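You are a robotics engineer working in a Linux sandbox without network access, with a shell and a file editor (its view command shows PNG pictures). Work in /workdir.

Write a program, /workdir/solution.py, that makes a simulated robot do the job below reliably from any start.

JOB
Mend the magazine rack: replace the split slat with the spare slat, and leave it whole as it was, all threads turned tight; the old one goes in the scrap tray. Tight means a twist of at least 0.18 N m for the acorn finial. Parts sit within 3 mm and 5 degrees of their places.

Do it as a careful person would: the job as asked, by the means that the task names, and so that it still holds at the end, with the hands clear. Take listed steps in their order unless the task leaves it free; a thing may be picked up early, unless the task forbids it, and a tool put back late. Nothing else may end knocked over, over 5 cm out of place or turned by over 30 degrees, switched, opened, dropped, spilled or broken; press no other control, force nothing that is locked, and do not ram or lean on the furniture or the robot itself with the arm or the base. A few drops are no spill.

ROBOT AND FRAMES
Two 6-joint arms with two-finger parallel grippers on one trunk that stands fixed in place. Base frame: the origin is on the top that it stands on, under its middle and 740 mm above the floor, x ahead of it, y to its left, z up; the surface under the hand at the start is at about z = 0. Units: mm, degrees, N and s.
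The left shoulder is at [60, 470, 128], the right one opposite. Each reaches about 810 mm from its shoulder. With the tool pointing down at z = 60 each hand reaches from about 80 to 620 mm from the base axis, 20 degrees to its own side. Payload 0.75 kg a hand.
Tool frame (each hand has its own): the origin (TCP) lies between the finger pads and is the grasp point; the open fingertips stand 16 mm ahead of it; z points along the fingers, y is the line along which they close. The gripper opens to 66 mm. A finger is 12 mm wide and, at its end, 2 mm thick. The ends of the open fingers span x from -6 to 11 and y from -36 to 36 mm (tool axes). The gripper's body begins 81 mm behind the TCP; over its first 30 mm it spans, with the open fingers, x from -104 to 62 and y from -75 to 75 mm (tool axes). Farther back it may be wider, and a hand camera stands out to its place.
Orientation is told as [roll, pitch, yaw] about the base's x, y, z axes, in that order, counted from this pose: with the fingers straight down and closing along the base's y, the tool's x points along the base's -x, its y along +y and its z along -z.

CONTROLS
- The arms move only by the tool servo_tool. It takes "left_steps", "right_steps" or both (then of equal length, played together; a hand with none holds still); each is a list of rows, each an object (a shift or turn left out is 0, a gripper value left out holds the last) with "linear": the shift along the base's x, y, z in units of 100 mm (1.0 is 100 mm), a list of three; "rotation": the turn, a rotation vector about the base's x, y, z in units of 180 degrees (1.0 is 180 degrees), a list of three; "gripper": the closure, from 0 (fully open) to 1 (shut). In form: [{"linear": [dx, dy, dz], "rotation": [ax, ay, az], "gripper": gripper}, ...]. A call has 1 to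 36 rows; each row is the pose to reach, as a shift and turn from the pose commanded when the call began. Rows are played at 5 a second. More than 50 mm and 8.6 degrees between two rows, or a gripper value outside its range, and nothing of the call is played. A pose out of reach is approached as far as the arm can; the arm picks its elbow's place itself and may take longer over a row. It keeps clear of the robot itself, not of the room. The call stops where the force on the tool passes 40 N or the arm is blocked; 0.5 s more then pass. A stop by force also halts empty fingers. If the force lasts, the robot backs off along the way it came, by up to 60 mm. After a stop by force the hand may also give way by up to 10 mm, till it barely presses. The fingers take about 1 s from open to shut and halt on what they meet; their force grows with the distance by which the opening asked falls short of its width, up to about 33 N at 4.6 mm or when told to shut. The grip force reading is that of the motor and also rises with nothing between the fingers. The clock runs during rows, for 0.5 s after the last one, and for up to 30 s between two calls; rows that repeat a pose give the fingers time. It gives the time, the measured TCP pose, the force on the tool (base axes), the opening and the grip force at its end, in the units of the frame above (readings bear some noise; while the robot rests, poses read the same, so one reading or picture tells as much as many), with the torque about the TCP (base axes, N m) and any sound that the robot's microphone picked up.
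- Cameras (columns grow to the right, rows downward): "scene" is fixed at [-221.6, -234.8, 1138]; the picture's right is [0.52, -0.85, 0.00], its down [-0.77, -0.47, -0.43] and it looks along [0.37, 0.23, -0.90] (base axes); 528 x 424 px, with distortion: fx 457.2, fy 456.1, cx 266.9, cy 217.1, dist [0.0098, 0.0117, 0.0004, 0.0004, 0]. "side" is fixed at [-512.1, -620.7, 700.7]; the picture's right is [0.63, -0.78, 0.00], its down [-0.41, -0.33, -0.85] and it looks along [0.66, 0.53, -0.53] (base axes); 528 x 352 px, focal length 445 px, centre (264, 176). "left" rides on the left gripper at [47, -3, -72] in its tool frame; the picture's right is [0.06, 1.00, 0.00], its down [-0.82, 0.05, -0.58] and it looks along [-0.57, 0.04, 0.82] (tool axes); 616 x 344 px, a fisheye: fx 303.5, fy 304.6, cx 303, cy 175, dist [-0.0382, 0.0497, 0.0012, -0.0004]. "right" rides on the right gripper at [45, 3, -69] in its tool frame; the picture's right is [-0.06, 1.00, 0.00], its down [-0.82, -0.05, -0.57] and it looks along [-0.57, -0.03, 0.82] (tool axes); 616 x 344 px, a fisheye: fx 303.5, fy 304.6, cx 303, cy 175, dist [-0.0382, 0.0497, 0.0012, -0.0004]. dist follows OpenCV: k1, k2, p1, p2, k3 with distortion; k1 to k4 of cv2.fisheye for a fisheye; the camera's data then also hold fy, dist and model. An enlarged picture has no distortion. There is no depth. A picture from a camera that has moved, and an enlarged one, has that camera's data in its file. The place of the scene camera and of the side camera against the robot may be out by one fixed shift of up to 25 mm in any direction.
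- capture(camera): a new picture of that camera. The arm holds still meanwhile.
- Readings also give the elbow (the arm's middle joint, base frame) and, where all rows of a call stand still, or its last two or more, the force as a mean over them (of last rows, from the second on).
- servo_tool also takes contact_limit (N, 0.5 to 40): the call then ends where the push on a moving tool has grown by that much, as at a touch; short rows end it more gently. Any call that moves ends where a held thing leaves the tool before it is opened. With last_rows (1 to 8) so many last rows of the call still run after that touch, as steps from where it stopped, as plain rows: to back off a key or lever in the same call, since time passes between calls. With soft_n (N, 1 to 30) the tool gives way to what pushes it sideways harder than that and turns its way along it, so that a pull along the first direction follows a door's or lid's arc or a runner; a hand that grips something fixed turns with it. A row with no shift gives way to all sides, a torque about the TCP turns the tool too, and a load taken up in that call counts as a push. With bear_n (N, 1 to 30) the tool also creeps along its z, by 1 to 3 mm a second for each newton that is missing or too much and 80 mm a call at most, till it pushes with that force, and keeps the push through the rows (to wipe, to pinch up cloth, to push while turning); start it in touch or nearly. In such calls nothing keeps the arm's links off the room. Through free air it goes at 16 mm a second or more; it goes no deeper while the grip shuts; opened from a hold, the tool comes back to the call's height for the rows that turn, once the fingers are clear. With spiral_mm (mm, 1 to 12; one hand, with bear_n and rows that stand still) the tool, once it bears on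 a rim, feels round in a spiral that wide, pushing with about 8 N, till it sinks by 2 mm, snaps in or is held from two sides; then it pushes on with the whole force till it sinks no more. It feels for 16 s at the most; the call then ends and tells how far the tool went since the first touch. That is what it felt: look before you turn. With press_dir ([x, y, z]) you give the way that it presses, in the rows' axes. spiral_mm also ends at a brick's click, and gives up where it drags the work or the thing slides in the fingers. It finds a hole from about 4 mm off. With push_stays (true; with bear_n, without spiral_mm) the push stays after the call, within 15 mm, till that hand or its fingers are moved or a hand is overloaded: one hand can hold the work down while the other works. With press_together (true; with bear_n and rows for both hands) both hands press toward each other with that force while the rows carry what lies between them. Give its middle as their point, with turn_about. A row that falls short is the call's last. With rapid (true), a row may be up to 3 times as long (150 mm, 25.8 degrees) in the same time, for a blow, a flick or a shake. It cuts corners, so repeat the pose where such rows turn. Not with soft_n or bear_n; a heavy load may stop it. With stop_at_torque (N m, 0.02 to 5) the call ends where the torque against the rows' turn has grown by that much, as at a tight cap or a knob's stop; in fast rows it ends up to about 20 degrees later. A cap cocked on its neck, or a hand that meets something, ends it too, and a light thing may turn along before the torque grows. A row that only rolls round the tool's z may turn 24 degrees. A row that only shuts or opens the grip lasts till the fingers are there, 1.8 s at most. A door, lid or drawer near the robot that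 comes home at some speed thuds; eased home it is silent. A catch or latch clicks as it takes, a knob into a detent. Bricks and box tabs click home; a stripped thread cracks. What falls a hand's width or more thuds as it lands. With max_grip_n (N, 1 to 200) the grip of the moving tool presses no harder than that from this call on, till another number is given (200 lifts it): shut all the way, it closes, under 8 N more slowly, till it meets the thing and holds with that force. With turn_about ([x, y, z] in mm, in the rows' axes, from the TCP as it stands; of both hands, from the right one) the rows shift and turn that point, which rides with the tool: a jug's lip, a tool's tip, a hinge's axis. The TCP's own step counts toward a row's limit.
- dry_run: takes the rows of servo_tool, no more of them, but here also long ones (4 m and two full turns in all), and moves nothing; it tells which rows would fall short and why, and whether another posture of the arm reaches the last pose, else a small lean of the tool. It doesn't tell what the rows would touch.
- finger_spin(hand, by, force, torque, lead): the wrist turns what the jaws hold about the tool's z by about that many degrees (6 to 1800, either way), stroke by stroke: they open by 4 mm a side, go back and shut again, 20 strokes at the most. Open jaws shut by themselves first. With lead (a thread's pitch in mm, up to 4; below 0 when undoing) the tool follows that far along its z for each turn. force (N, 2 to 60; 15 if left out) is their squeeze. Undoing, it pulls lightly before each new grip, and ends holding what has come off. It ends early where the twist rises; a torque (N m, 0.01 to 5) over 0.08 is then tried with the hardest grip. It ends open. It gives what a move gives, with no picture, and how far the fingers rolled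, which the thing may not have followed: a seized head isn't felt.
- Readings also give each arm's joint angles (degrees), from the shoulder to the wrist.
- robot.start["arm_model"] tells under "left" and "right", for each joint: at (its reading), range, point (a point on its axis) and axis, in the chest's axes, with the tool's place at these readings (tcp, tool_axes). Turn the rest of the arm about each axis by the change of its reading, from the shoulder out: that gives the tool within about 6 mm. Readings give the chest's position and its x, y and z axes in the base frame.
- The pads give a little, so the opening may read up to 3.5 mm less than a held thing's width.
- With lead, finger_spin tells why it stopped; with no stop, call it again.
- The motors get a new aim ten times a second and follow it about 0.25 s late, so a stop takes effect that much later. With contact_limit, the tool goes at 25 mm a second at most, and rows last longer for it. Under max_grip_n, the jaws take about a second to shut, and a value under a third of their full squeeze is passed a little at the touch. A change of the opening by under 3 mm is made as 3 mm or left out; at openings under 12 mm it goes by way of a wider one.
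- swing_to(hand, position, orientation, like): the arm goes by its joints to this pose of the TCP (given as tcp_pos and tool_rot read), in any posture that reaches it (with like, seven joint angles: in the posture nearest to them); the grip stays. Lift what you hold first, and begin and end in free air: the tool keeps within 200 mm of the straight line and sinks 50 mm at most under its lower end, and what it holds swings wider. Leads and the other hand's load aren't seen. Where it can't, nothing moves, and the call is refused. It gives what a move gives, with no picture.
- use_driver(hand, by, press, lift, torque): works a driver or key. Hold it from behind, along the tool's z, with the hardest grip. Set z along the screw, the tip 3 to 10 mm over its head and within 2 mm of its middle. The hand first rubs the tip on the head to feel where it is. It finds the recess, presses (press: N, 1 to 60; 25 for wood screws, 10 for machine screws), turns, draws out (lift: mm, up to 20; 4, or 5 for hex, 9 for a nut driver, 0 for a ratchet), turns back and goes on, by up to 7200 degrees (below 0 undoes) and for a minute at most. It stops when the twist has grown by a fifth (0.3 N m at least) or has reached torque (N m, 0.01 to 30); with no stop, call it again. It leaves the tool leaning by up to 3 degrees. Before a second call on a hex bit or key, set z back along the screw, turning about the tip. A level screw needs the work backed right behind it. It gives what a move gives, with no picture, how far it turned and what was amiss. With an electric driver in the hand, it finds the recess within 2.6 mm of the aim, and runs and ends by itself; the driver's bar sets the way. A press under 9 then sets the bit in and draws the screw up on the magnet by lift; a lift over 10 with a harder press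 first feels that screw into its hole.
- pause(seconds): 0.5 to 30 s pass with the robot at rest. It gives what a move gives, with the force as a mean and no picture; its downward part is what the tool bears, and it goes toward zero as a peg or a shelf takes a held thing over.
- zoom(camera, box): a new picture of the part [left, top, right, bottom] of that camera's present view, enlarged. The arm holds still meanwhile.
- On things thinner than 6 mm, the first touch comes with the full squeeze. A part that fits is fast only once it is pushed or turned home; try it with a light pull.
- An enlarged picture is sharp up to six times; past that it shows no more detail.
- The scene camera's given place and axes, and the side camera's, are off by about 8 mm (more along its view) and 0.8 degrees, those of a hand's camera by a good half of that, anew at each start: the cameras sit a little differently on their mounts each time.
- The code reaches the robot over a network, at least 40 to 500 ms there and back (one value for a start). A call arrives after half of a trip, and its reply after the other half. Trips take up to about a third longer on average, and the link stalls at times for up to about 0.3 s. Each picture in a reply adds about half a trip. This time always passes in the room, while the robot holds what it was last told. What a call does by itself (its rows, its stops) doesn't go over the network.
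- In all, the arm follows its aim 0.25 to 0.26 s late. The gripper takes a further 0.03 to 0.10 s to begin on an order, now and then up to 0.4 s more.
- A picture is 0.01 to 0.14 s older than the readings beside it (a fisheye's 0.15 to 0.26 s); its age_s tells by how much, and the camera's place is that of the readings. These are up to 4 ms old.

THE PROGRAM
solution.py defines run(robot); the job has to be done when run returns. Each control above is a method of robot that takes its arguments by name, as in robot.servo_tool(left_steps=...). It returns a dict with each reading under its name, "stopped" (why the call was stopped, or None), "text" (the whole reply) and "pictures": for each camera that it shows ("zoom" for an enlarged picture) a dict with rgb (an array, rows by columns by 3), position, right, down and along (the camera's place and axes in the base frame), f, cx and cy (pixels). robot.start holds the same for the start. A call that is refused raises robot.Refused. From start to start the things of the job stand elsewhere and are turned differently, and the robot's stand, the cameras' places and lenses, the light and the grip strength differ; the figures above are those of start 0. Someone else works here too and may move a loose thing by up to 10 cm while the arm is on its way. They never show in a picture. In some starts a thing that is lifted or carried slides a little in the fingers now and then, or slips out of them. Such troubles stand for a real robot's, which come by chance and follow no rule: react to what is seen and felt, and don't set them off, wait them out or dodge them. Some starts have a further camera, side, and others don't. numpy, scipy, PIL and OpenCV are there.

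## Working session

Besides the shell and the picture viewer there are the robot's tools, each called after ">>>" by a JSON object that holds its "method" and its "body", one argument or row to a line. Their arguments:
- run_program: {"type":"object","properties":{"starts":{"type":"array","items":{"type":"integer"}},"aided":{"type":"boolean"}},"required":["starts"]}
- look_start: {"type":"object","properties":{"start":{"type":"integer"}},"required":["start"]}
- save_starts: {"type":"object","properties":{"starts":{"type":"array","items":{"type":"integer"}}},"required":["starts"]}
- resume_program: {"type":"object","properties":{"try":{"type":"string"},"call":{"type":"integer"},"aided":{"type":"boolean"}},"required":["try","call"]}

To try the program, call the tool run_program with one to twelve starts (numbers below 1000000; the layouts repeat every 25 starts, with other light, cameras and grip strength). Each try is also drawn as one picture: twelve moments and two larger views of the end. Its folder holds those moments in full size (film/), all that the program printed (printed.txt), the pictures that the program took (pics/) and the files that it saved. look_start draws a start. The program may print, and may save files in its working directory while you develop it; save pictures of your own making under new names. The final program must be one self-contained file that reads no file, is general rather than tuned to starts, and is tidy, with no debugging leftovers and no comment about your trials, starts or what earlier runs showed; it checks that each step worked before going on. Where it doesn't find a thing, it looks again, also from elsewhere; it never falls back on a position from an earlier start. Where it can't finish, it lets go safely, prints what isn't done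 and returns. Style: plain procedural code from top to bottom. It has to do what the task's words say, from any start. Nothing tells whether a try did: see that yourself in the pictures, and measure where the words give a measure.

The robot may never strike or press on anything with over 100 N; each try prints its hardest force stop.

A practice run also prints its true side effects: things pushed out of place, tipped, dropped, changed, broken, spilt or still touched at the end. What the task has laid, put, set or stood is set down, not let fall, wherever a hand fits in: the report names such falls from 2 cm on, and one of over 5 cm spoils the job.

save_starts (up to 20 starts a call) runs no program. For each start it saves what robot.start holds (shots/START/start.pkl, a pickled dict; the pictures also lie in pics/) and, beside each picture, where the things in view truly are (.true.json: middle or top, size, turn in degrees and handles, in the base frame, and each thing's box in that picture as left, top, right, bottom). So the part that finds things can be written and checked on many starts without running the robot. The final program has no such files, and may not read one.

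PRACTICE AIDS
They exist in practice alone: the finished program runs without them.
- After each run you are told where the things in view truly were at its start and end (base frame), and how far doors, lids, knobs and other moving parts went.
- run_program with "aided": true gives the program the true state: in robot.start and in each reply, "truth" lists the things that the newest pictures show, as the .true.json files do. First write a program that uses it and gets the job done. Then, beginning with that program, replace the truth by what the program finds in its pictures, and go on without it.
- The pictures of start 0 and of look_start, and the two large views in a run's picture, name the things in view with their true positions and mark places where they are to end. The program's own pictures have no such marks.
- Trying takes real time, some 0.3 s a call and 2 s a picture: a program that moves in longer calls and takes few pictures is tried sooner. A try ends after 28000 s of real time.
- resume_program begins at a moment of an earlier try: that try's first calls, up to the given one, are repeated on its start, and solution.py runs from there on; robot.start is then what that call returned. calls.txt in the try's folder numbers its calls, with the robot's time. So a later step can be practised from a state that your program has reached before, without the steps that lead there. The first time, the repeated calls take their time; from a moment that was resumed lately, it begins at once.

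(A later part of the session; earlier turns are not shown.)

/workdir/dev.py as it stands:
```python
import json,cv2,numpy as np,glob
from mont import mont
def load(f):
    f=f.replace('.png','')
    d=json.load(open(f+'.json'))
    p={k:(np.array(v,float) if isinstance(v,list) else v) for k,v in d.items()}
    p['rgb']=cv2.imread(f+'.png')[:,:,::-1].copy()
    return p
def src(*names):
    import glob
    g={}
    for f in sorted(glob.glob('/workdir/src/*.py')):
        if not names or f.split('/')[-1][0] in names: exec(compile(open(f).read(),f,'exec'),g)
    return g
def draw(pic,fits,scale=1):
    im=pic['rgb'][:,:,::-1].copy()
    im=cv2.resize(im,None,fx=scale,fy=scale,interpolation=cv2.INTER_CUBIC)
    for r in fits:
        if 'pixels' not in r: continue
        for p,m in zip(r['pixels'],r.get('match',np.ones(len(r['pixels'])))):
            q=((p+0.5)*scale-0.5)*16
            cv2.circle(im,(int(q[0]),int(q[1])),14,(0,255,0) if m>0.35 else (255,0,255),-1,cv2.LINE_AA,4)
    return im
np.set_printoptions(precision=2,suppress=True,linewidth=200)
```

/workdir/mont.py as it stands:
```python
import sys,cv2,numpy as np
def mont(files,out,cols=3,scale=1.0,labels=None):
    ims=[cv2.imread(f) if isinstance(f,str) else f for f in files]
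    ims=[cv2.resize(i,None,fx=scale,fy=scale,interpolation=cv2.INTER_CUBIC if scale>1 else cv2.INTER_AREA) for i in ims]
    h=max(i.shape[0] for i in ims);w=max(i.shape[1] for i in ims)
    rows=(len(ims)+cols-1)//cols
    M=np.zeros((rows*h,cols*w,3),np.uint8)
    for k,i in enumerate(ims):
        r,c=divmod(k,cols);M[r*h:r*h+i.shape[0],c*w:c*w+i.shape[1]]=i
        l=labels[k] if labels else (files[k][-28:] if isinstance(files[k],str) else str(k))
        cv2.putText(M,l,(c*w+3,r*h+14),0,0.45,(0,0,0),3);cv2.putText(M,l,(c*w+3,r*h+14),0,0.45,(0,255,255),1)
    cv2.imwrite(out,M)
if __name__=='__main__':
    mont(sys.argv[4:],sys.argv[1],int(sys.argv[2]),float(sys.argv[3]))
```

>>> {"method": "run_program", "body": {
  "starts": [4,9,17,21,5,8],
  "aided": true
}}

```text
start 4: the program ran to its end; ended at 769 s after 435 calls; force stops 0; side effects: wr frame was pushed out of place; picture: runs/021_start4/film.png
truly, at the start (base frame, mm): ash slat middle [78.0, -100.0, 56.0], turned -90.0 degrees; ash slat middle [78.0, -100.0, 81.0], turned -90.0 degrees; spare slat middle [75.0, -330.0, 12.0], turned -169.0 degrees; ash slat middle [78.0, -100.0, 131.0], turned -90.0 degrees; ash slat middle [78.0, -100.0, 156.0], turned -90.0 degrees; ash slat middle [78.0, -100.0, 181.0], turned -90.0 degrees; top rail middle [78.0, -100.0, 204.0], turned -90.0 degrees; acorn finial middle [78.0, 36.0, 231.0], turned -90.0 degrees; acorn finial middle [78.0, -236.0, 231.0], turned -90.0 degrees; split slat middle [78.0, -100.0, 106.0], turned -90.0 degrees; scrap top [130.0, 210.0, 4.0], turned -90.0 degrees; leaflet middle [475.0, -359.0, 133.0], turned -93.0 degrees; magazine rack middle [141.0, -100.0, 125.0], turned -90.0 degrees; carpenter pencil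 middle [539.0, 407.0, 4.0], turned -84.0 degrees
truly, at the end (base frame, mm): ash slat middle [203.0, -19.0, 56.0], turned -90.0 degrees; ash slat middle [203.0, -19.0, 81.0], turned -90.0 degrees; spare slat middle [203.0, -19.0, 106.0], turned 90.0 degrees; ash slat middle [406.0, 139.0, 12.0], turned -90.0 degrees; ash slat middle [288.0, 366.0, 12.0], turned 0.0 degrees; ash slat middle [372.0, 440.0, 12.0], turned 0.0 degrees; top rail middle [467.0, 225.0, 8.0], turned -90.0 degrees; acorn finial middle [383.0, 321.0, 19.0], turned 56.0 degrees; acorn finial middle [312.0, -324.0, 19.0], turned -71.0 degrees; split slat middle [128.0, 241.0, 16.0], turned 180.0 degrees; scrap top [130.0, 217.0, 4.0], turned -90.0 degrees; magazine rack middle [266.0, -19.0, 125.0], turned -90.0 degrees; carpenter pencil middle [539.0, 407.0, 4.0], turned -84.0 degrees; scrap tray middle [130.0, 217.0, 18.0], turned -90.0 degrees; leaflet middle [475.0, -359.0, 133.0], turned -93.0 degrees
FAILED step 11 call 435 RuntimeError('the level 3 slat could not be picked up')

start 9: the program ran to its end; ended at 902 s after 478 calls; force stops 0; side effects: wr frame was pushed out of place; picture: runs/021_start9/film.png
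truly, at the start (base frame, mm): ash slat middle [128.0, -100.0, 56.0], turned -90.0 degrees; ash slat middle [128.0, -100.0, 81.0], turned -90.0 degrees; spare slat middle [323.0, -295.0, 12.0], turned -86.0 degrees; ash slat middle [128.0, -100.0, 131.0], turned -90.0 degrees; ash slat middle [128.0, -100.0, 156.0], turned -90.0 degrees; ash slat middle [128.0, -100.0, 181.0], turned -90.0 degrees; top rail middle [128.0, -100.0, 204.0], turned -90.0 degrees; acorn finial middle [128.0, 36.0, 231.0], turned -90.0 degrees; acorn finial middle [128.0, -236.0, 231.0], turned -90.0 degrees; split slat middle [128.0, -100.0, 106.0], turned -90.0 degrees; scrap top [180.0, 210.0, 4.0], turned -90.0 degrees; magazine rack middle [191.0, -100.0, 125.0], turned -90.0 degrees; leaflet middle [492.0, -476.0, 133.0], turned -100.0 degrees; scrap tray middle [180.0, 210.0, 18.0], turned -90.0 degrees; carpenter pencil middle [589.0, 407.0, 4.0], turned -84.0 degrees
truly, at the end (base frame, mm): ash slat middle [204.0, -24.0, 56.0], turned -90.0 degrees; ash slat middle [204.0, -24.0, 81.0], turned -90.0 degrees; spare slat middle [204.0, -24.0, 106.0], turned -90.0 degrees; ash slat middle [204.0, -24.0, 131.0], turned -90.0 degrees; ash slat middle [409.0, 151.0, 12.0], turned -91.0 degrees; ash slat middle [375.0, 437.0, 12.0], turned -1.0 degrees; top rail middle [469.0, 235.0, 8.0], turned -91.0 degrees; acorn finial middle [388.0, 329.0, 19.0], turned 51.0 degrees; acorn finial middle [254.0, -326.0, 19.0], turned 98.0 degrees; split slat middle [178.0, 240.0, 16.0], turned 180.0 degrees; scrap top [180.0, 218.0, 4.0], turned -90.0 degrees; magazine rack middle [267.0, -24.0, 125.0], turned -90.0 degrees; scrap tray middle [180.0, 218.0, 18.0], turned -90.0 degrees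; carpenter pencil middle [589.0, 407.0, 4.0], turned -84.0 degrees; leaflet middle [492.0, -476.0, 133.0], turned -100.0 degrees
FAILED step 12 call 478 RuntimeError('the level 4 slat could not be picked up')

start 17: the program ran to its end; ended at 761 s after 418 calls; force stops 0; side effects: wr frame was pushed out of place; picture: runs/021_start17/film.png
truly, at the start (base frame, mm): ash slat middle [78.0, -50.0, 56.0], turned -90.0 degrees; ash slat middle [78.0, -50.0, 81.0], turned -90.0 degrees; spare slat middle [54.0, -287.0, 12.0], turned 20.0 degrees; ash slat middle [78.0, -50.0, 131.0], turned -90.0 degrees; ash slat middle [78.0, -50.0, 156.0], turned -90.0 degrees; ash slat middle [78.0, -50.0, 181.0], turned -90.0 degrees; top rail middle [78.0, -50.0, 204.0], turned -90.0 degrees; acorn finial middle [78.0, 86.0, 231.0], turned -90.0 degrees; acorn finial middle [78.0, -186.0, 231.0], turned -90.0 degrees; split slat middle [78.0, -50.0, 106.0], turned -90.0 degrees; scrap top [130.0, 260.0, 4.0], turned -90.0 degrees; leaflet middle [445.0, -301.0, 133.0], turned -80.0 degrees; carpenter pencil middle [539.0, 457.0, 4.0], turned -84.0 degrees; magazine rack middle [141.0, -50.0, 125.0], turned -90.0 degrees; scrap tray middle [130.0, 260.0, 18.0], turned -90.0 degrees
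truly, at the end (base frame, mm): ash slat middle [181.0, -26.0, 56.0], turned -103.0 degrees; ash slat middle [181.0, -25.0, 81.0], turned -103.0 degrees; spare slat middle [181.0, -25.0, 106.0], turned -103.0 degrees; ash slat middle [333.0, 259.0, 12.0], turned -91.0 degrees; ash slat middle [392.0, 137.0, 12.0], turned -91.0 degrees; ash slat middle [373.0, 438.0, 12.0], turned -1.0 degrees; top rail middle [453.0, 222.0, 8.0], turned -91.0 degrees; acorn finial middle [381.0, 319.0, 19.0], turned 49.0 degrees; acorn finial middle [295.0, -375.0, 19.0], turned -102.0 degrees; split slat middle [128.0, 268.0, 16.0], turned 179.0 degrees; scrap top [129.0, 269.0, 4.0], turned -90.0 degrees; scrap tray middle [129.0, 269.0, 18.0], turned -90.0 degrees; carpenter pencil middle [539.0, 457.0, 4.0], turned -84.0 degrees; leaflet middle [445.0, -301.0, 133.0], turned -80.0 degrees; magazine rack middle [242.0, -40.0, 125.0], turned -103.0 degrees
FAILED step 11 call 418 RuntimeError('the level 3 slat could not be picked up')

start 21: the program ran to its end; ended at 732 s after 317 calls; force stops 0; side effects: wr frame was pushed out of place; picture: runs/021_start21/film.png
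truly, at the start (base frame, mm): ash slat middle [78.0, -50.0, 56.0], turned -90.0 degrees; ash slat middle [78.0, -50.0, 81.0], turned -90.0 degrees; spare slat middle [106.0, -330.0, 12.0], turned -11.0 degrees; ash slat middle [78.0, -50.0, 131.0], turned -90.0 degrees; ash slat middle [78.0, -50.0, 156.0], turned -90.0 degrees; top rail middle [78.0, -50.0, 204.0], turned -90.0 degrees; acorn finial middle [78.0, 86.0, 231.0], turned -90.0 degrees; acorn finial middle [78.0, -186.0, 231.0], turned -90.0 degrees; split slat middle [78.0, -50.0, 106.0], turned -90.0 degrees; scrap top [130.0, 260.0, 4.0], turned -90.0 degrees; leaflet middle [384.0, -330.0, 133.0], turned -79.0 degrees; magazine rack middle [141.0, -50.0, 125.0], turned -90.0 degrees; carpenter pencil middle [539.0, 457.0, 4.0], turned -84.0 degrees; scrap tray middle [130.0, 260.0, 18.0], turned -90.0 degrees
truly, at the end (base frame, mm): ash slat middle [191.0, 21.0, 56.0], turned -83.0 degrees; ash slat middle [191.0, 21.0, 81.0], turned -83.0 degrees; spare slat middle [106.0, -330.0, 12.0], turned -11.0 degrees; ash slat middle [299.0, 379.0, 12.0], turned 0.0 degrees; ash slat middle [402.0, 138.0, 12.0], turned -90.0 degrees; ash slat middle [369.0, 429.0, 12.0], turned 0.0 degrees; top rail middle [464.0, 224.0, 8.0], turned -90.0 degrees; acorn finial middle [380.0, 319.0, 19.0], turned -119.0 degrees; acorn finial middle [208.0, -277.0, 19.0], turned 115.0 degrees; split slat middle [131.0, 292.0, 16.0], turned -180.0 degrees; scrap top [130.0, 268.0, 4.0], turned -90.0 degrees; scrap tray middle [130.0, 268.0, 18.0], turned -90.0 degrees; leaflet middle [384.0, -330.0, 133.0], turned -79.0 degrees; magazine rack middle [253.0, 29.0, 125.0], turned -83.0 degrees; carpenter pencil middle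 [539.0, 457.0, 4.0], turned -84.0 degrees
FAILED step 10 call 317 RuntimeError('the right arm could not move on: fell short')

start 5: the program ran to its end; ended at 308 s after 156 calls; force stops 0; side effects: wr frame was pushed out of place; picture: runs/021_start5/film.png
truly, at the start (base frame, mm): ash slat middle [128.0, -100.0, 56.0], turned -90.0 degrees; ash slat middle [128.0, -100.0, 81.0], turned -90.0 degrees; spare slat middle [261.0, -442.0, 12.0], turned 71.0 degrees; ash slat middle [128.0, -100.0, 131.0], turned -90.0 degrees; ash slat middle [128.0, -100.0, 156.0], turned -90.0 degrees; ash slat middle [128.0, -100.0, 181.0], turned -90.0 degrees; top rail middle [128.0, -100.0, 204.0], turned -90.0 degrees; acorn finial middle [128.0, 36.0, 231.0], turned -90.0 degrees; acorn finial middle [128.0, -236.0, 231.0], turned -90.0 degrees; split slat middle [128.0, -100.0, 106.0], turned -90.0 degrees; scrap top [180.0, 210.0, 4.0], turned -90.0 degrees; leaflet middle [484.0, -344.0, 133.0], turned -82.0 degrees; magazine rack middle [191.0, -100.0, 125.0], turned -90.0 degrees
truly, at the end (base frame, mm): ash slat middle [194.0, -20.0, 56.0], turned -93.0 degrees; ash slat middle [194.0, -20.0, 81.0], turned -93.0 degrees; spare slat middle [261.0, -442.0, 12.0], turned 71.0 degrees; ash slat middle [194.0, -20.0, 131.0], turned -93.0 degrees; ash slat middle [194.0, -20.0, 156.0], turned -93.0 degrees; ash slat middle [194.0, -20.0, 181.0], turned -93.0 degrees; top rail middle [194.0, -20.0, 204.0], turned -93.0 degrees; acorn finial middle [200.0, 116.0, 231.0], turned -93.0 degrees; acorn finial middle [188.0, -156.0, 237.0], turned -108.0 degrees; split slat middle [194.0, -20.0, 106.0], turned -93.0 degrees; scrap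 top [180.0, 210.0, 4.0], turned -90.0 degrees; magazine rack middle [257.0, -23.0, 125.0], turned -93.0 degrees; leaflet middle [484.0, -344.0, 133.0], turned -82.0 degrees; scrap tray middle [180.0, 210.0, 18.0], turned -90.0 degrees
FAILED step 3 call 156 RuntimeError('the right finial does not come undone')

start 8: the program ran to its end; ended at 363 s after 196 calls; force stops 0; side effects: wr frame was pushed out of place; wr finial0 is still touched; picture: runs/021_start8/film.png
truly, at the start (base frame, mm): ash slat middle [128.0, -50.0, 56.0], turned -90.0 degrees; ash slat middle [128.0, -50.0, 81.0], turned -90.0 degrees; spare slat middle [248.0, -274.0, 12.0], turned 168.0 degrees; ash slat middle [128.0, -50.0, 131.0], turned -90.0 degrees; ash slat middle [128.0, -50.0, 156.0], turned -90.0 degrees; ash slat middle [128.0, -50.0, 181.0], turned -90.0 degrees; top rail middle [128.0, -50.0, 204.0], turned -90.0 degrees; acorn finial middle [128.0, 86.0, 231.0], turned -90.0 degrees; acorn finial middle [128.0, -186.0, 231.0], turned -90.0 degrees; split slat middle [128.0, -50.0, 106.0], turned -90.0 degrees; scrap top [180.0, 260.0, 4.0], turned -90.0 degrees; magazine rack middle [191.0, -50.0, 125.0], turned -90.0 degrees; leaflet middle [520.0, -453.0, 133.0], turned -89.0 degrees; scrap tray middle [180.0, 260.0, 18.0], turned -90.0 degrees
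truly, at the end (base frame, mm): ash slat middle [194.0, -4.0, 56.0], turned -90.0 degrees; ash slat middle [194.0, -4.0, 81.0], turned -90.0 degrees; spare slat middle [248.0, -274.0, 12.0], turned 168.0 degrees; ash slat middle [194.0, -4.0, 131.0], turned -90.0 degrees; ash slat middle [194.0, -4.0, 156.0], turned -90.0 degrees; ash slat middle [194.0, -4.0, 181.0], turned -90.0 degrees; top rail middle [194.0, -4.0, 204.0], turned -90.0 degrees; acorn finial middle [195.0, 132.0, 237.0], turned 141.0 degrees; acorn finial middle [319.0, -363.0, 19.0], turned -76.0 degrees; split slat middle [194.0, -4.0, 106.0], turned -90.0 degrees; scrap top [180.0, 260.0, 4.0], turned -90.0 degrees; magazine rack middle [257.0, -4.0, 125.0], turned -90.0 degrees; scrap tray middle [180.0, 260.0, 18.0], turned -90.0 degrees; leaflet middle [520.0, -453.0, 133.0], turned -89.0 degrees
FAILED step 4 call 196 RuntimeError('the left finial could not be gripped')
```

```bash
cd /workdir; for s in 4 9 17 21 5 8; do echo "== $s"; grep -E "MARKS|PLAN|SLID|STOPPED|SOUND" -A0 runs/021_start$s/log.txt | cut -c1-150; grep -A1 MARKS runs/021_start$s/log.txt | grep -v MARKS | head -1;  grep GAP runs/021_start$s/log.txt | awk '{printf "%.1f ",$2}'; echo; done
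```

```text
== 4
MARKS [[0.03 0.06 1.19 0.04 0.02 0.03]
--
PLAN 20.728714 right [(array([137.01, -59.5 ]), np.float64(0.06622826030749637)), (array([198., -20.]), np.float64(0.0))]
--
SLID [-0.09 -0.69 -0.03 -0.02  0.03 -0.  ]
 [0.17 0.14 0.97 0.11 0.06 0.09]]
1.5 3.8 4.8 5.2 1.2 3.2 5.4 6.1 
== 9
MARKS [[0.04 0.07 1.22 0.05 0.05 0.04]
--
PLAN 22.437134 right [(array([160.45, -60.8 ]), np.float64(0.1142864199219319)), (array([198., -24.]), np.float64(0.0))]
--
SLID [-0.95  0.95 -0.01  0.    0.04 -0.18]
 [0.28 0.13 0.88 0.12 0.06 0.08]]
0.8 3.7 3.9 4.6 4.5 1.0 3.0 4.6 5.5 
== 17
MARKS [[0.03 0.06 1.15 0.05 0.04 0.03]
--
PLAN 9.093948 right [(array([128.78, -38.05]), np.float64(-5.768549123968247)), (array([178., -28.]), np.float64(-12.0))]
--
SLID [ 3.25 -1.77 -0.    0.02  0.02  0.72]
 [0.1  0.18 0.82 0.11 0.08 0.09]]
2.3 3.8 5.5 5.6 1.2 3.4 5.8 5.4 
== 21
MARKS [[0.03 0.07 1.19 0.05 0.03 0.04]
--
PLAN 10.892136 left [(array([81.34, 24.  ]), np.float64(8.0)), (array([194.,  24.]), np.float64(8.0))]
--
SLID [-0.47  0.57  0.04  0.01 -0.   -0.46]
 [0.12 0.18 0.81 0.1  0.09 0.12]]
2.2 4.3 5.5 0.0 4.6 4.5 
== 5
MARKS [[0.04 0.06 1.21 0.05 0.04 0.03]
--
PLAN 23.149063 right [(array([161.66, -57.75]), np.float64(-2.113673685683929)), (array([194., -20.]), np.float64(-4.0))]
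--
SLID [-2.47  0.06  0.01 -0.    0.02  0.46]
 [0.21 0.11 0.88 0.1  0.07 0.07]]
0.9 3.1 4.0 4.1 4.7 4.1 
== 8
MARKS [[0.03 0.06 1.25 0.05 0.04 0.02]
--
PLAN 47.129578 left [(array([161.31, -26.07]), np.float64(0.07443959430290417)), (array([194.,  -4.]), np.float64(0.0))]
--
SLID [-1.06 -0.26  0.02  0.02  0.01 -0.31]
 [0.21 0.15 0.95 0.1  0.08 0.06]]
1.9 3.6 5.0 4.9 1.0 0.8 
```

```bash
cd /workdir; grep -A22 "STEP 11" runs/021_start4/log.txt | cut -c1-170; echo; tail -32 runs/021_start21/log.txt | grep -v "^  File\|^    " | cut -c1-170
```

```text
=== STEP 11 fit_slat ('left', 'level 3 slat', 3) call 402 clock 717.0
mv 722 r [ 250. -400.  340.] err [ 0.4 -0.9  3.3] [ 0.2 -0.8  0.1] dq [-0.3 -0.2 -0.4  0.  -0.1 -0.4] F [6.1, 2.9, 5.7] o 34.9  
mv 727 l [404.5 163.5 110.4] err [-1.1 -1.8  0. ] [-0.3  0.2 -0.3] dq [ 0.1  0.1 -0.1  0.4  0.1 -0.3] F [1.5, -1.5, 4.4] o 34.9  
  see 162 left camera f303 level 3 slat share 0.51 n 35 step [-0.72 -0.79 -0.01 -0.    0.   -0.05] sur 0.2 sd [0.19 2.14 0.64 0.17 0.18 0.2 ] 
   there level 3 slat -4.0 0.6537342354852277
mv 729 l [403.8 162.7  55.4] err [ 1.1 -0.2  0.2] [ 0.   0.  -0.2] dq [-0.1  0.2 -0.4  0.   0.3 -0.3] F [1.0, -0.9, 4.2] o 34.9  
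  see 163 left camera f303 level 3 slat share 0.52 n 44 step [ 0.89 -0.11 -0.03 -0.    0.    0.07] sur 0.8 sd [0.11 2.28 0.59 0.17 0.18 0.12] 
   there level 3 slat -28.0 0.48579871906683997
  see 164 left camera f303 level 3 slat share 0.43 n 65 step [-3.48 -2.26 -0.19 -0.05  0.   -0.02] sur 0.6 sd [0.18 2.35 0.54 0.16 0.18 0.11] 
   place level 3 slat [404.56 111.82] -0.01794376947504881 42.0 0.7129861531249144
  see 165 left camera f303 level 3 slat share 0.48 n 65 step [-0.02  0.12 -0.05 -0.    0.   -0.04] sur 0.1 sd [0.11 3.91 0.54 0.17 0.18 0.11] 
   place level 3 slat [404.54 111.95] -0.05953400362393141 0.0 0.697825286616213
mv 733 l [403.9 163.4 108.5] err [ 0.1 -0.1 -3.2] [0.1 0.1 0.2] dq [ 0.   0.3  0.2 -0.  -0.4  0.2] F [1.2, -1.2, -6.8] o 34.9  
mv 737 l [404.6 182.  110.4] err [-0.9 -1.  -1.5] [-0.1  0.1  0.1] dq [ 0.2  0.   0.2  0.1 -0.3  0.2] F [1.8, -0.9, 3.1] o 34.9  
  see 166 left camera f303 level 3 slat share 0.45 n 35 step [-0.79  0.06 -0.03 -0.    0.   -0.08] sur 0.1 sd [0.18 6.06 0.63 0.17 0.18 0.18] 
   there level 3 slat 26.0 0.6667262631656531
  see 167 left camera f303 level 3 slat share 0.39 n 53 step [ 3.66  4.09 -0.07 -0.   -0.   -0.12] sur 0.5 sd [0.24 3.15 0.66 0.17 0.18 0.16] 
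   place level 3 slat [403.79 138.06] -0.11641895121223081 78.0 0.7159505273537854
  see 168 left camera f303 level 3 slat share 0.51 n 54 step [ 0.03  3.7  -0.06  0.    0.   -0.03] sur 0.3 sd [0.14 2.45 0.61 0.17 0.18 0.15] 
   place level 3 slat [403.83 137.73] -0.14463696056187225 -4.0 0.6369859885388556
mv 740 l [403.4 181.  163.3] err [ 0.6 -0.7 -2.5] [ 0.2  0.1 -0.2] dq [ 0.1  0.4 -0.1 -0.1 -0.  -0.2] F [1.5, -0.5, -5.4] o 34.9  
mv 745 l [403.9 163.7 110.4] err [ 1.8 -0.1  2.1] [-0.1 -0.1  0.4] dq [-0.1  0.  -0.5 -0.1  0.2  0.4] F [0.2, -1.7, 3.5] o 34.9  
  see 169 left camera f303 level 3 slat share 0.50 n 34 step [ 0.38 -1.56  0.02 -0.   -0.    0.09] sur 0.3 sd [0.19 2.23 0.62 0.17 0.18 0.2 ] 

  see 147 right camera f303 spare slat share 0.61 n 41 step [ 0.43  1.28  0.04  0.01 -0.   -0.19] sur 0.2 sd [0.17 2.08 0.65 0.18 0.18 0.19] 
   there spare slat 0.0 0.6538461538461539
mv 724 r [ 132.7 -332.6   55.4] err [ 1.1 -0.2  3.6] [-0.  -0.3 -0.3] dq [-0.1 -0.7 -0.4 -0.3  0.8  0.6] F [1.2, -0.7, 6.4] o 34.3  
mv 725 r [ 132.7 -332.6   55.4] err [ 1.  -0.3  3.5] [-0.  -0.3 -0.3] dq [-0.1 -0.7 -0.4 -0.3  0.8  0.6] F [0.6, -0.4, 4.5] o 34.3  
mv 726 r [ 132.7 -332.6   55.4] err [ 0.7 -0.4  3.4] [-0.1 -0.3 -0.3] dq [-0.  -0.7 -0.4 -0.4  0.8  0.7] F [0.9, -0.2, 5.2] o 34.3  
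mv 728 r [ 132.7 -332.6   55.4] err [ 0.5 -0.5  3.2] [-0.1 -0.2 -0.3] dq [-0.1 -0.6 -0.3 -0.3  0.8  0.6] F [0.3, -0.2, 3.7] o 34.3  
  see 148 right camera f303 spare slat share 0.66 n 55 step [-0.23  0.55  0.05  0.01  0.    0.06] sur 0.3 sd [0.1  2.06 0.58 0.18 0.18 0.12] 
   there spare slat 2.0 0.6366099212318659
mv 730 r [ 132.2 -332.6   20.4] err [ 6.   1.6 33.6] [ 0.4 -1.4 -0.8] dq [-0.3 -6.7 -3.6 -2.3  8.5  3.7] F [1.5, 0.7, 4.6] o 34.3  
mv 731 r [ 132.2 -332.6   20.4] err [ 5.3 -0.4 35.7] [ 0.2 -1.4 -0.8] dq [-0.4 -7.4 -3.6 -2.6  9.3  4. ] F [1.9, -0.1, 4.8] o 34.3 fell short ?
Traceback (most recent call last):
RuntimeError: the right arm could not move on: fell short

SAVED fail clock 731.4
```

```bash
cd /workdir; grep -B3 GAP runs/021_start8/log.txt | grep -v "^mv" | cut -c1-170 | tail -12;  tail -12 runs/021_start8/log.txt | cut -c1-170 | head -4; n=$(grep -B3 GAP runs/021_start8/log.txt | grep "left finial" | awk '{print $2}' | tail -1); m=$(grep -B3 GAP runs/021_start5/log.txt | grep "right finial" | awk '{print $2}' | tail -1); python3 mont.py v/m.png 2 1 runs/021_start8/fit$n.jpg runs/021_start5/fit$m.jpg runs/021_start4/fit163.jpg runs/021_start4/fit166.jpg
```

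```text
  see 047 right camera f303 right finial share 0.44 n 15 step [ 0.23  0.1   1.53 -0.    0.01  0.01] sur 0.9 sd [0.21 0.3  0.45 0.15 0.15 0.12] 
GAP 4.997380565947594
  see 048 right camera f303 rack share 0.64 n 263 step [ 2.15  0.26  0.4  -0.   -0.07 -0.65] sur 1.8 sd [0.25 0.25 0.32 0.08 0.08 0.06] 
  see 049 right camera f303 right finial share 0.40 n 12 step [ 0.03  0.18 -0.01 -0.01 -0.01 -0.  ] sur 0.4 sd [0.26 0.34 0.47 0.15 0.15 0.12] 
GAP 4.941619182242846
--
  see 055 left camera f303 rack share 0.35 n 140 step [-3.06 -1.45 -0.07 -0.1   0.02 -1.31] sur 3.1 sd [0.32 0.33 0.35 0.09 0.1  0.11] 
  see 056 left camera f303 left finial share 0.56 n 18 step [ 0.09  0.26  1.02 -0.01  0.01 -0.01] sur 0.8 sd [0.27 0.33 0.58 0.15 0.16 0.14] 
GAP 0.9554475659595028
--
  see 059 left camera f303 left finial share 0.18 n 5 step [-0.16 -0.26 -0.37  0.02 -0.01  0.01] sur 0.7 sd [0.27 0.34 0.95 0.15 0.15 0.12] REJECTED
GAP 0.8456944899632219
    r=f(world,*a)
  File "/workdir/src/i_job.py", line 32, in remove_finial
    unscrew(world, hand, hand + " finial")
    ~~~~~~~^^^^^^^^^^^^^^^^^^^^^^^^^^^^^^^
```

View /workdir/v/m.png

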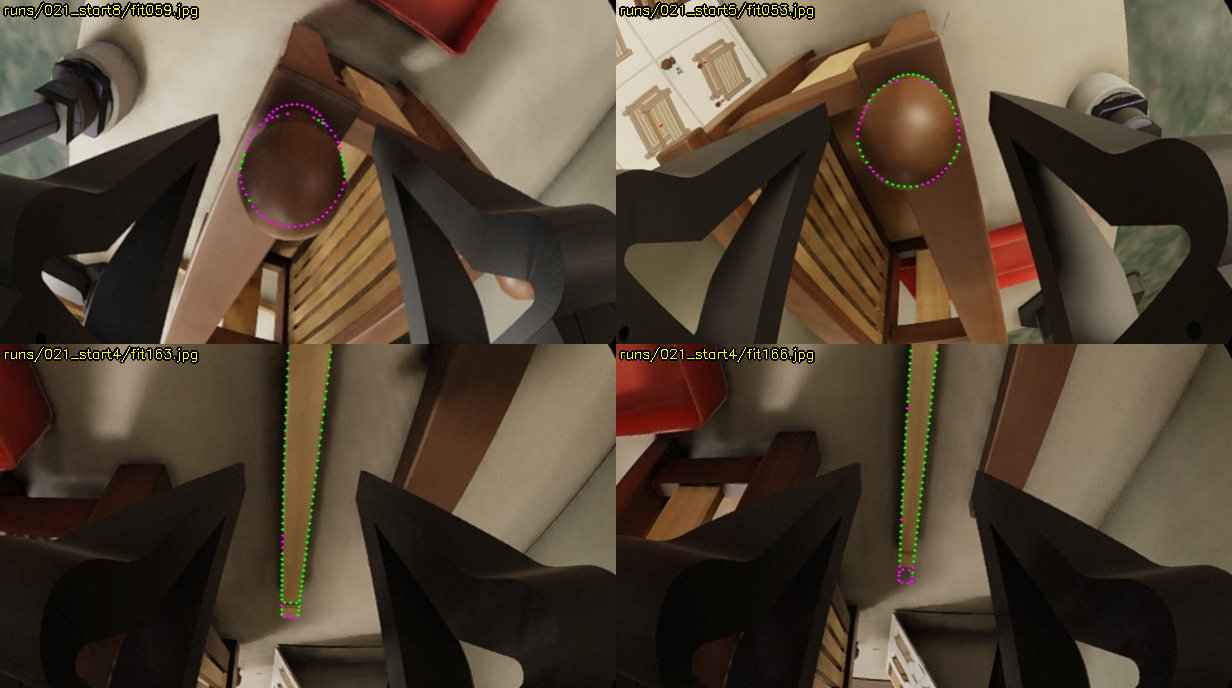

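```bash
cd /workdir && wc -l src/*.py && cat devrun.py
```

```text
  125 src/a_geom.py
  203 src/b_fit.py
   92 src/c_things.py
  253 src/d_world.py
  197 src/e_motion.py
  141 src/f_find.py
  139 src/g_room.py
  478 src/h_skills.py
   96 src/i_job.py
 1724 total
"""Development harness: loads src/*.py and supplies tracing."""
import glob,pickle,cv2,numpy as np,time
from dev import draw
np.set_printoptions(precision=2,suppress=True,linewidth=220)
G={}
LOG=[None];N=[0]
def log(*a):
    if LOG[0] is None: LOG[0]=open('log.txt','w')
    print(*a,file=LOG[0],flush=True)
def TRACE(world,picture,name,found,step,surprise,good):
    N[0]+=1
    cam=world['parent']['picture']
    log('  see %03d'%N[0],cam,'f%d'%picture['f'],name,'share %.2f n %d'%(found['share'],found['count']),'step',step,'sur %.1f'%surprise,'sd',np.sqrt(np.abs(np.diag(found['cover']))),'' if good else 'REJECTED')
    cv2.imwrite('fit%03d.jpg'%N[0],draw(picture,[found]))
def MOVED(world,hand,goal,stopped,change,angles,lag):
    T=G['located'](world,hand);r=world['reading']
    log('mv %.0f'%r['clock'],hand[0],goal[:3,3].round(1),'err',(T[:3,3]-goal[:3,3]).round(1),G['turn_of'](T[:3,:3]@goal[:3,:3].T).round(1),'dq',(world['angles'][hand]-angles).round(1),'F',r[hand+'_contact_force'],'o',r[hand+'_opening'],stopped or '','' if world['sure'][hand] else '?')
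G.update(TRACE=TRACE,MOVED=MOVED,log=log)
for f in sorted(glob.glob('/workdir/src/*.py')): exec(compile(open(f).read(),f,'exec'),G)
def save(world,name):
    pickle.dump({k:v for k,v in world.items() if k!='robot'},open(name+'.pkl','wb'))
    log('SAVED',name,'clock',world['reading']['clock'])
def restore(robot,path):
    w=pickle.load(open(path,'rb'));w['robot']=robot
    return w
G.update(save=save,restore=restore)
def truth(reply,name):
    t=reply['truth'];t=t['things'] if isinstance(t,dict) else t
    return [x for x in t if x['name']==name]
G['truth']=truth

import traceback,types,json,os
CALLS=[0]
def proxy(robot,hook=None):
    P=types.SimpleNamespace(start=robot.start,Refused=robot.Refused)
    def wrap(n):
        f=getattr(robot,n)
        def g(**k):
            CALLS[0]+=1
            r=f(**k)
            LAST[0]=r
            if r.get('truth'):
                t=r['truth'];t=t['things'] if isinstance(t,dict) else t
                with open('truth.jsonl','a') as o: o.write(json.dumps([CALLS[0],N[0],[(x['name'],x['centre'],x['yaw'],x.get('tilt')) for x in t if 'centre' in x]])+'\n')
            if r.get('stopped'): log('STOPPED call',CALLS[0],r['stopped'])
            if r.get('sound') or 'heard' in r.get('text','') or 'microphone' in r.get('text',''): log('SOUND',r.get('sound'),[l for l in r['text'].split('\n') if 'heard' in l or 'sound' in l or 'microphone' in l])
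            return r
        return g
    for n in ('servo_tool','capture','zoom','swing_to','dry_run','finger_spin','pause'): setattr(P,n,wrap(n))
    return P
LAST=[None]
STEPS=['survey','bring_rack_into_reach','remove_finial','remove_rail','remove_slat','scrap_slat','fit_slat','fit_rail','fit_finial','put_rack_back']
def drive(robot,resume=None,until=99,after=None):
    """resume: path of a stepNN.pkl"""
    P=proxy(robot); k=[0]; first=0
    if resume:
        w=restore(P,resume); first=w['_step']; CALLS[0]=w['_call']
    else: w=G['new_world'](P)
    def wrap(n,f):
        def g(world,*a):
            k[0]+=1
            if k[0]<=first: return
            if k[0]>until: raise StopIteration
            log('=== STEP',k[0],n,a,'call',CALLS[0],'clock',world['reading']['clock'])
            r=f(world,*a)
            world['_step']=k[0];world['_call']=CALLS[0]
            save(world,'step%02d'%k[0]); log('   at call',CALLS[0])
            return r
        return g
    for n in STEPS:
        if n in G: G[n]=wrap(n,G[n])
    try: G['mend'](w); print('DONE clock',w['reading']['clock'])
    except StopIteration: print('until',k[0]-1,'call',CALLS[0])
    except Exception as e:
        log(traceback.format_exc()); print('FAILED step',k[0],'call',CALLS[0],repr(e)[:300]); w['_call']=CALLS[0]; w['_step']=k[0]; save(w,'fail')
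        return w
    if after: after(w)
    return w
```

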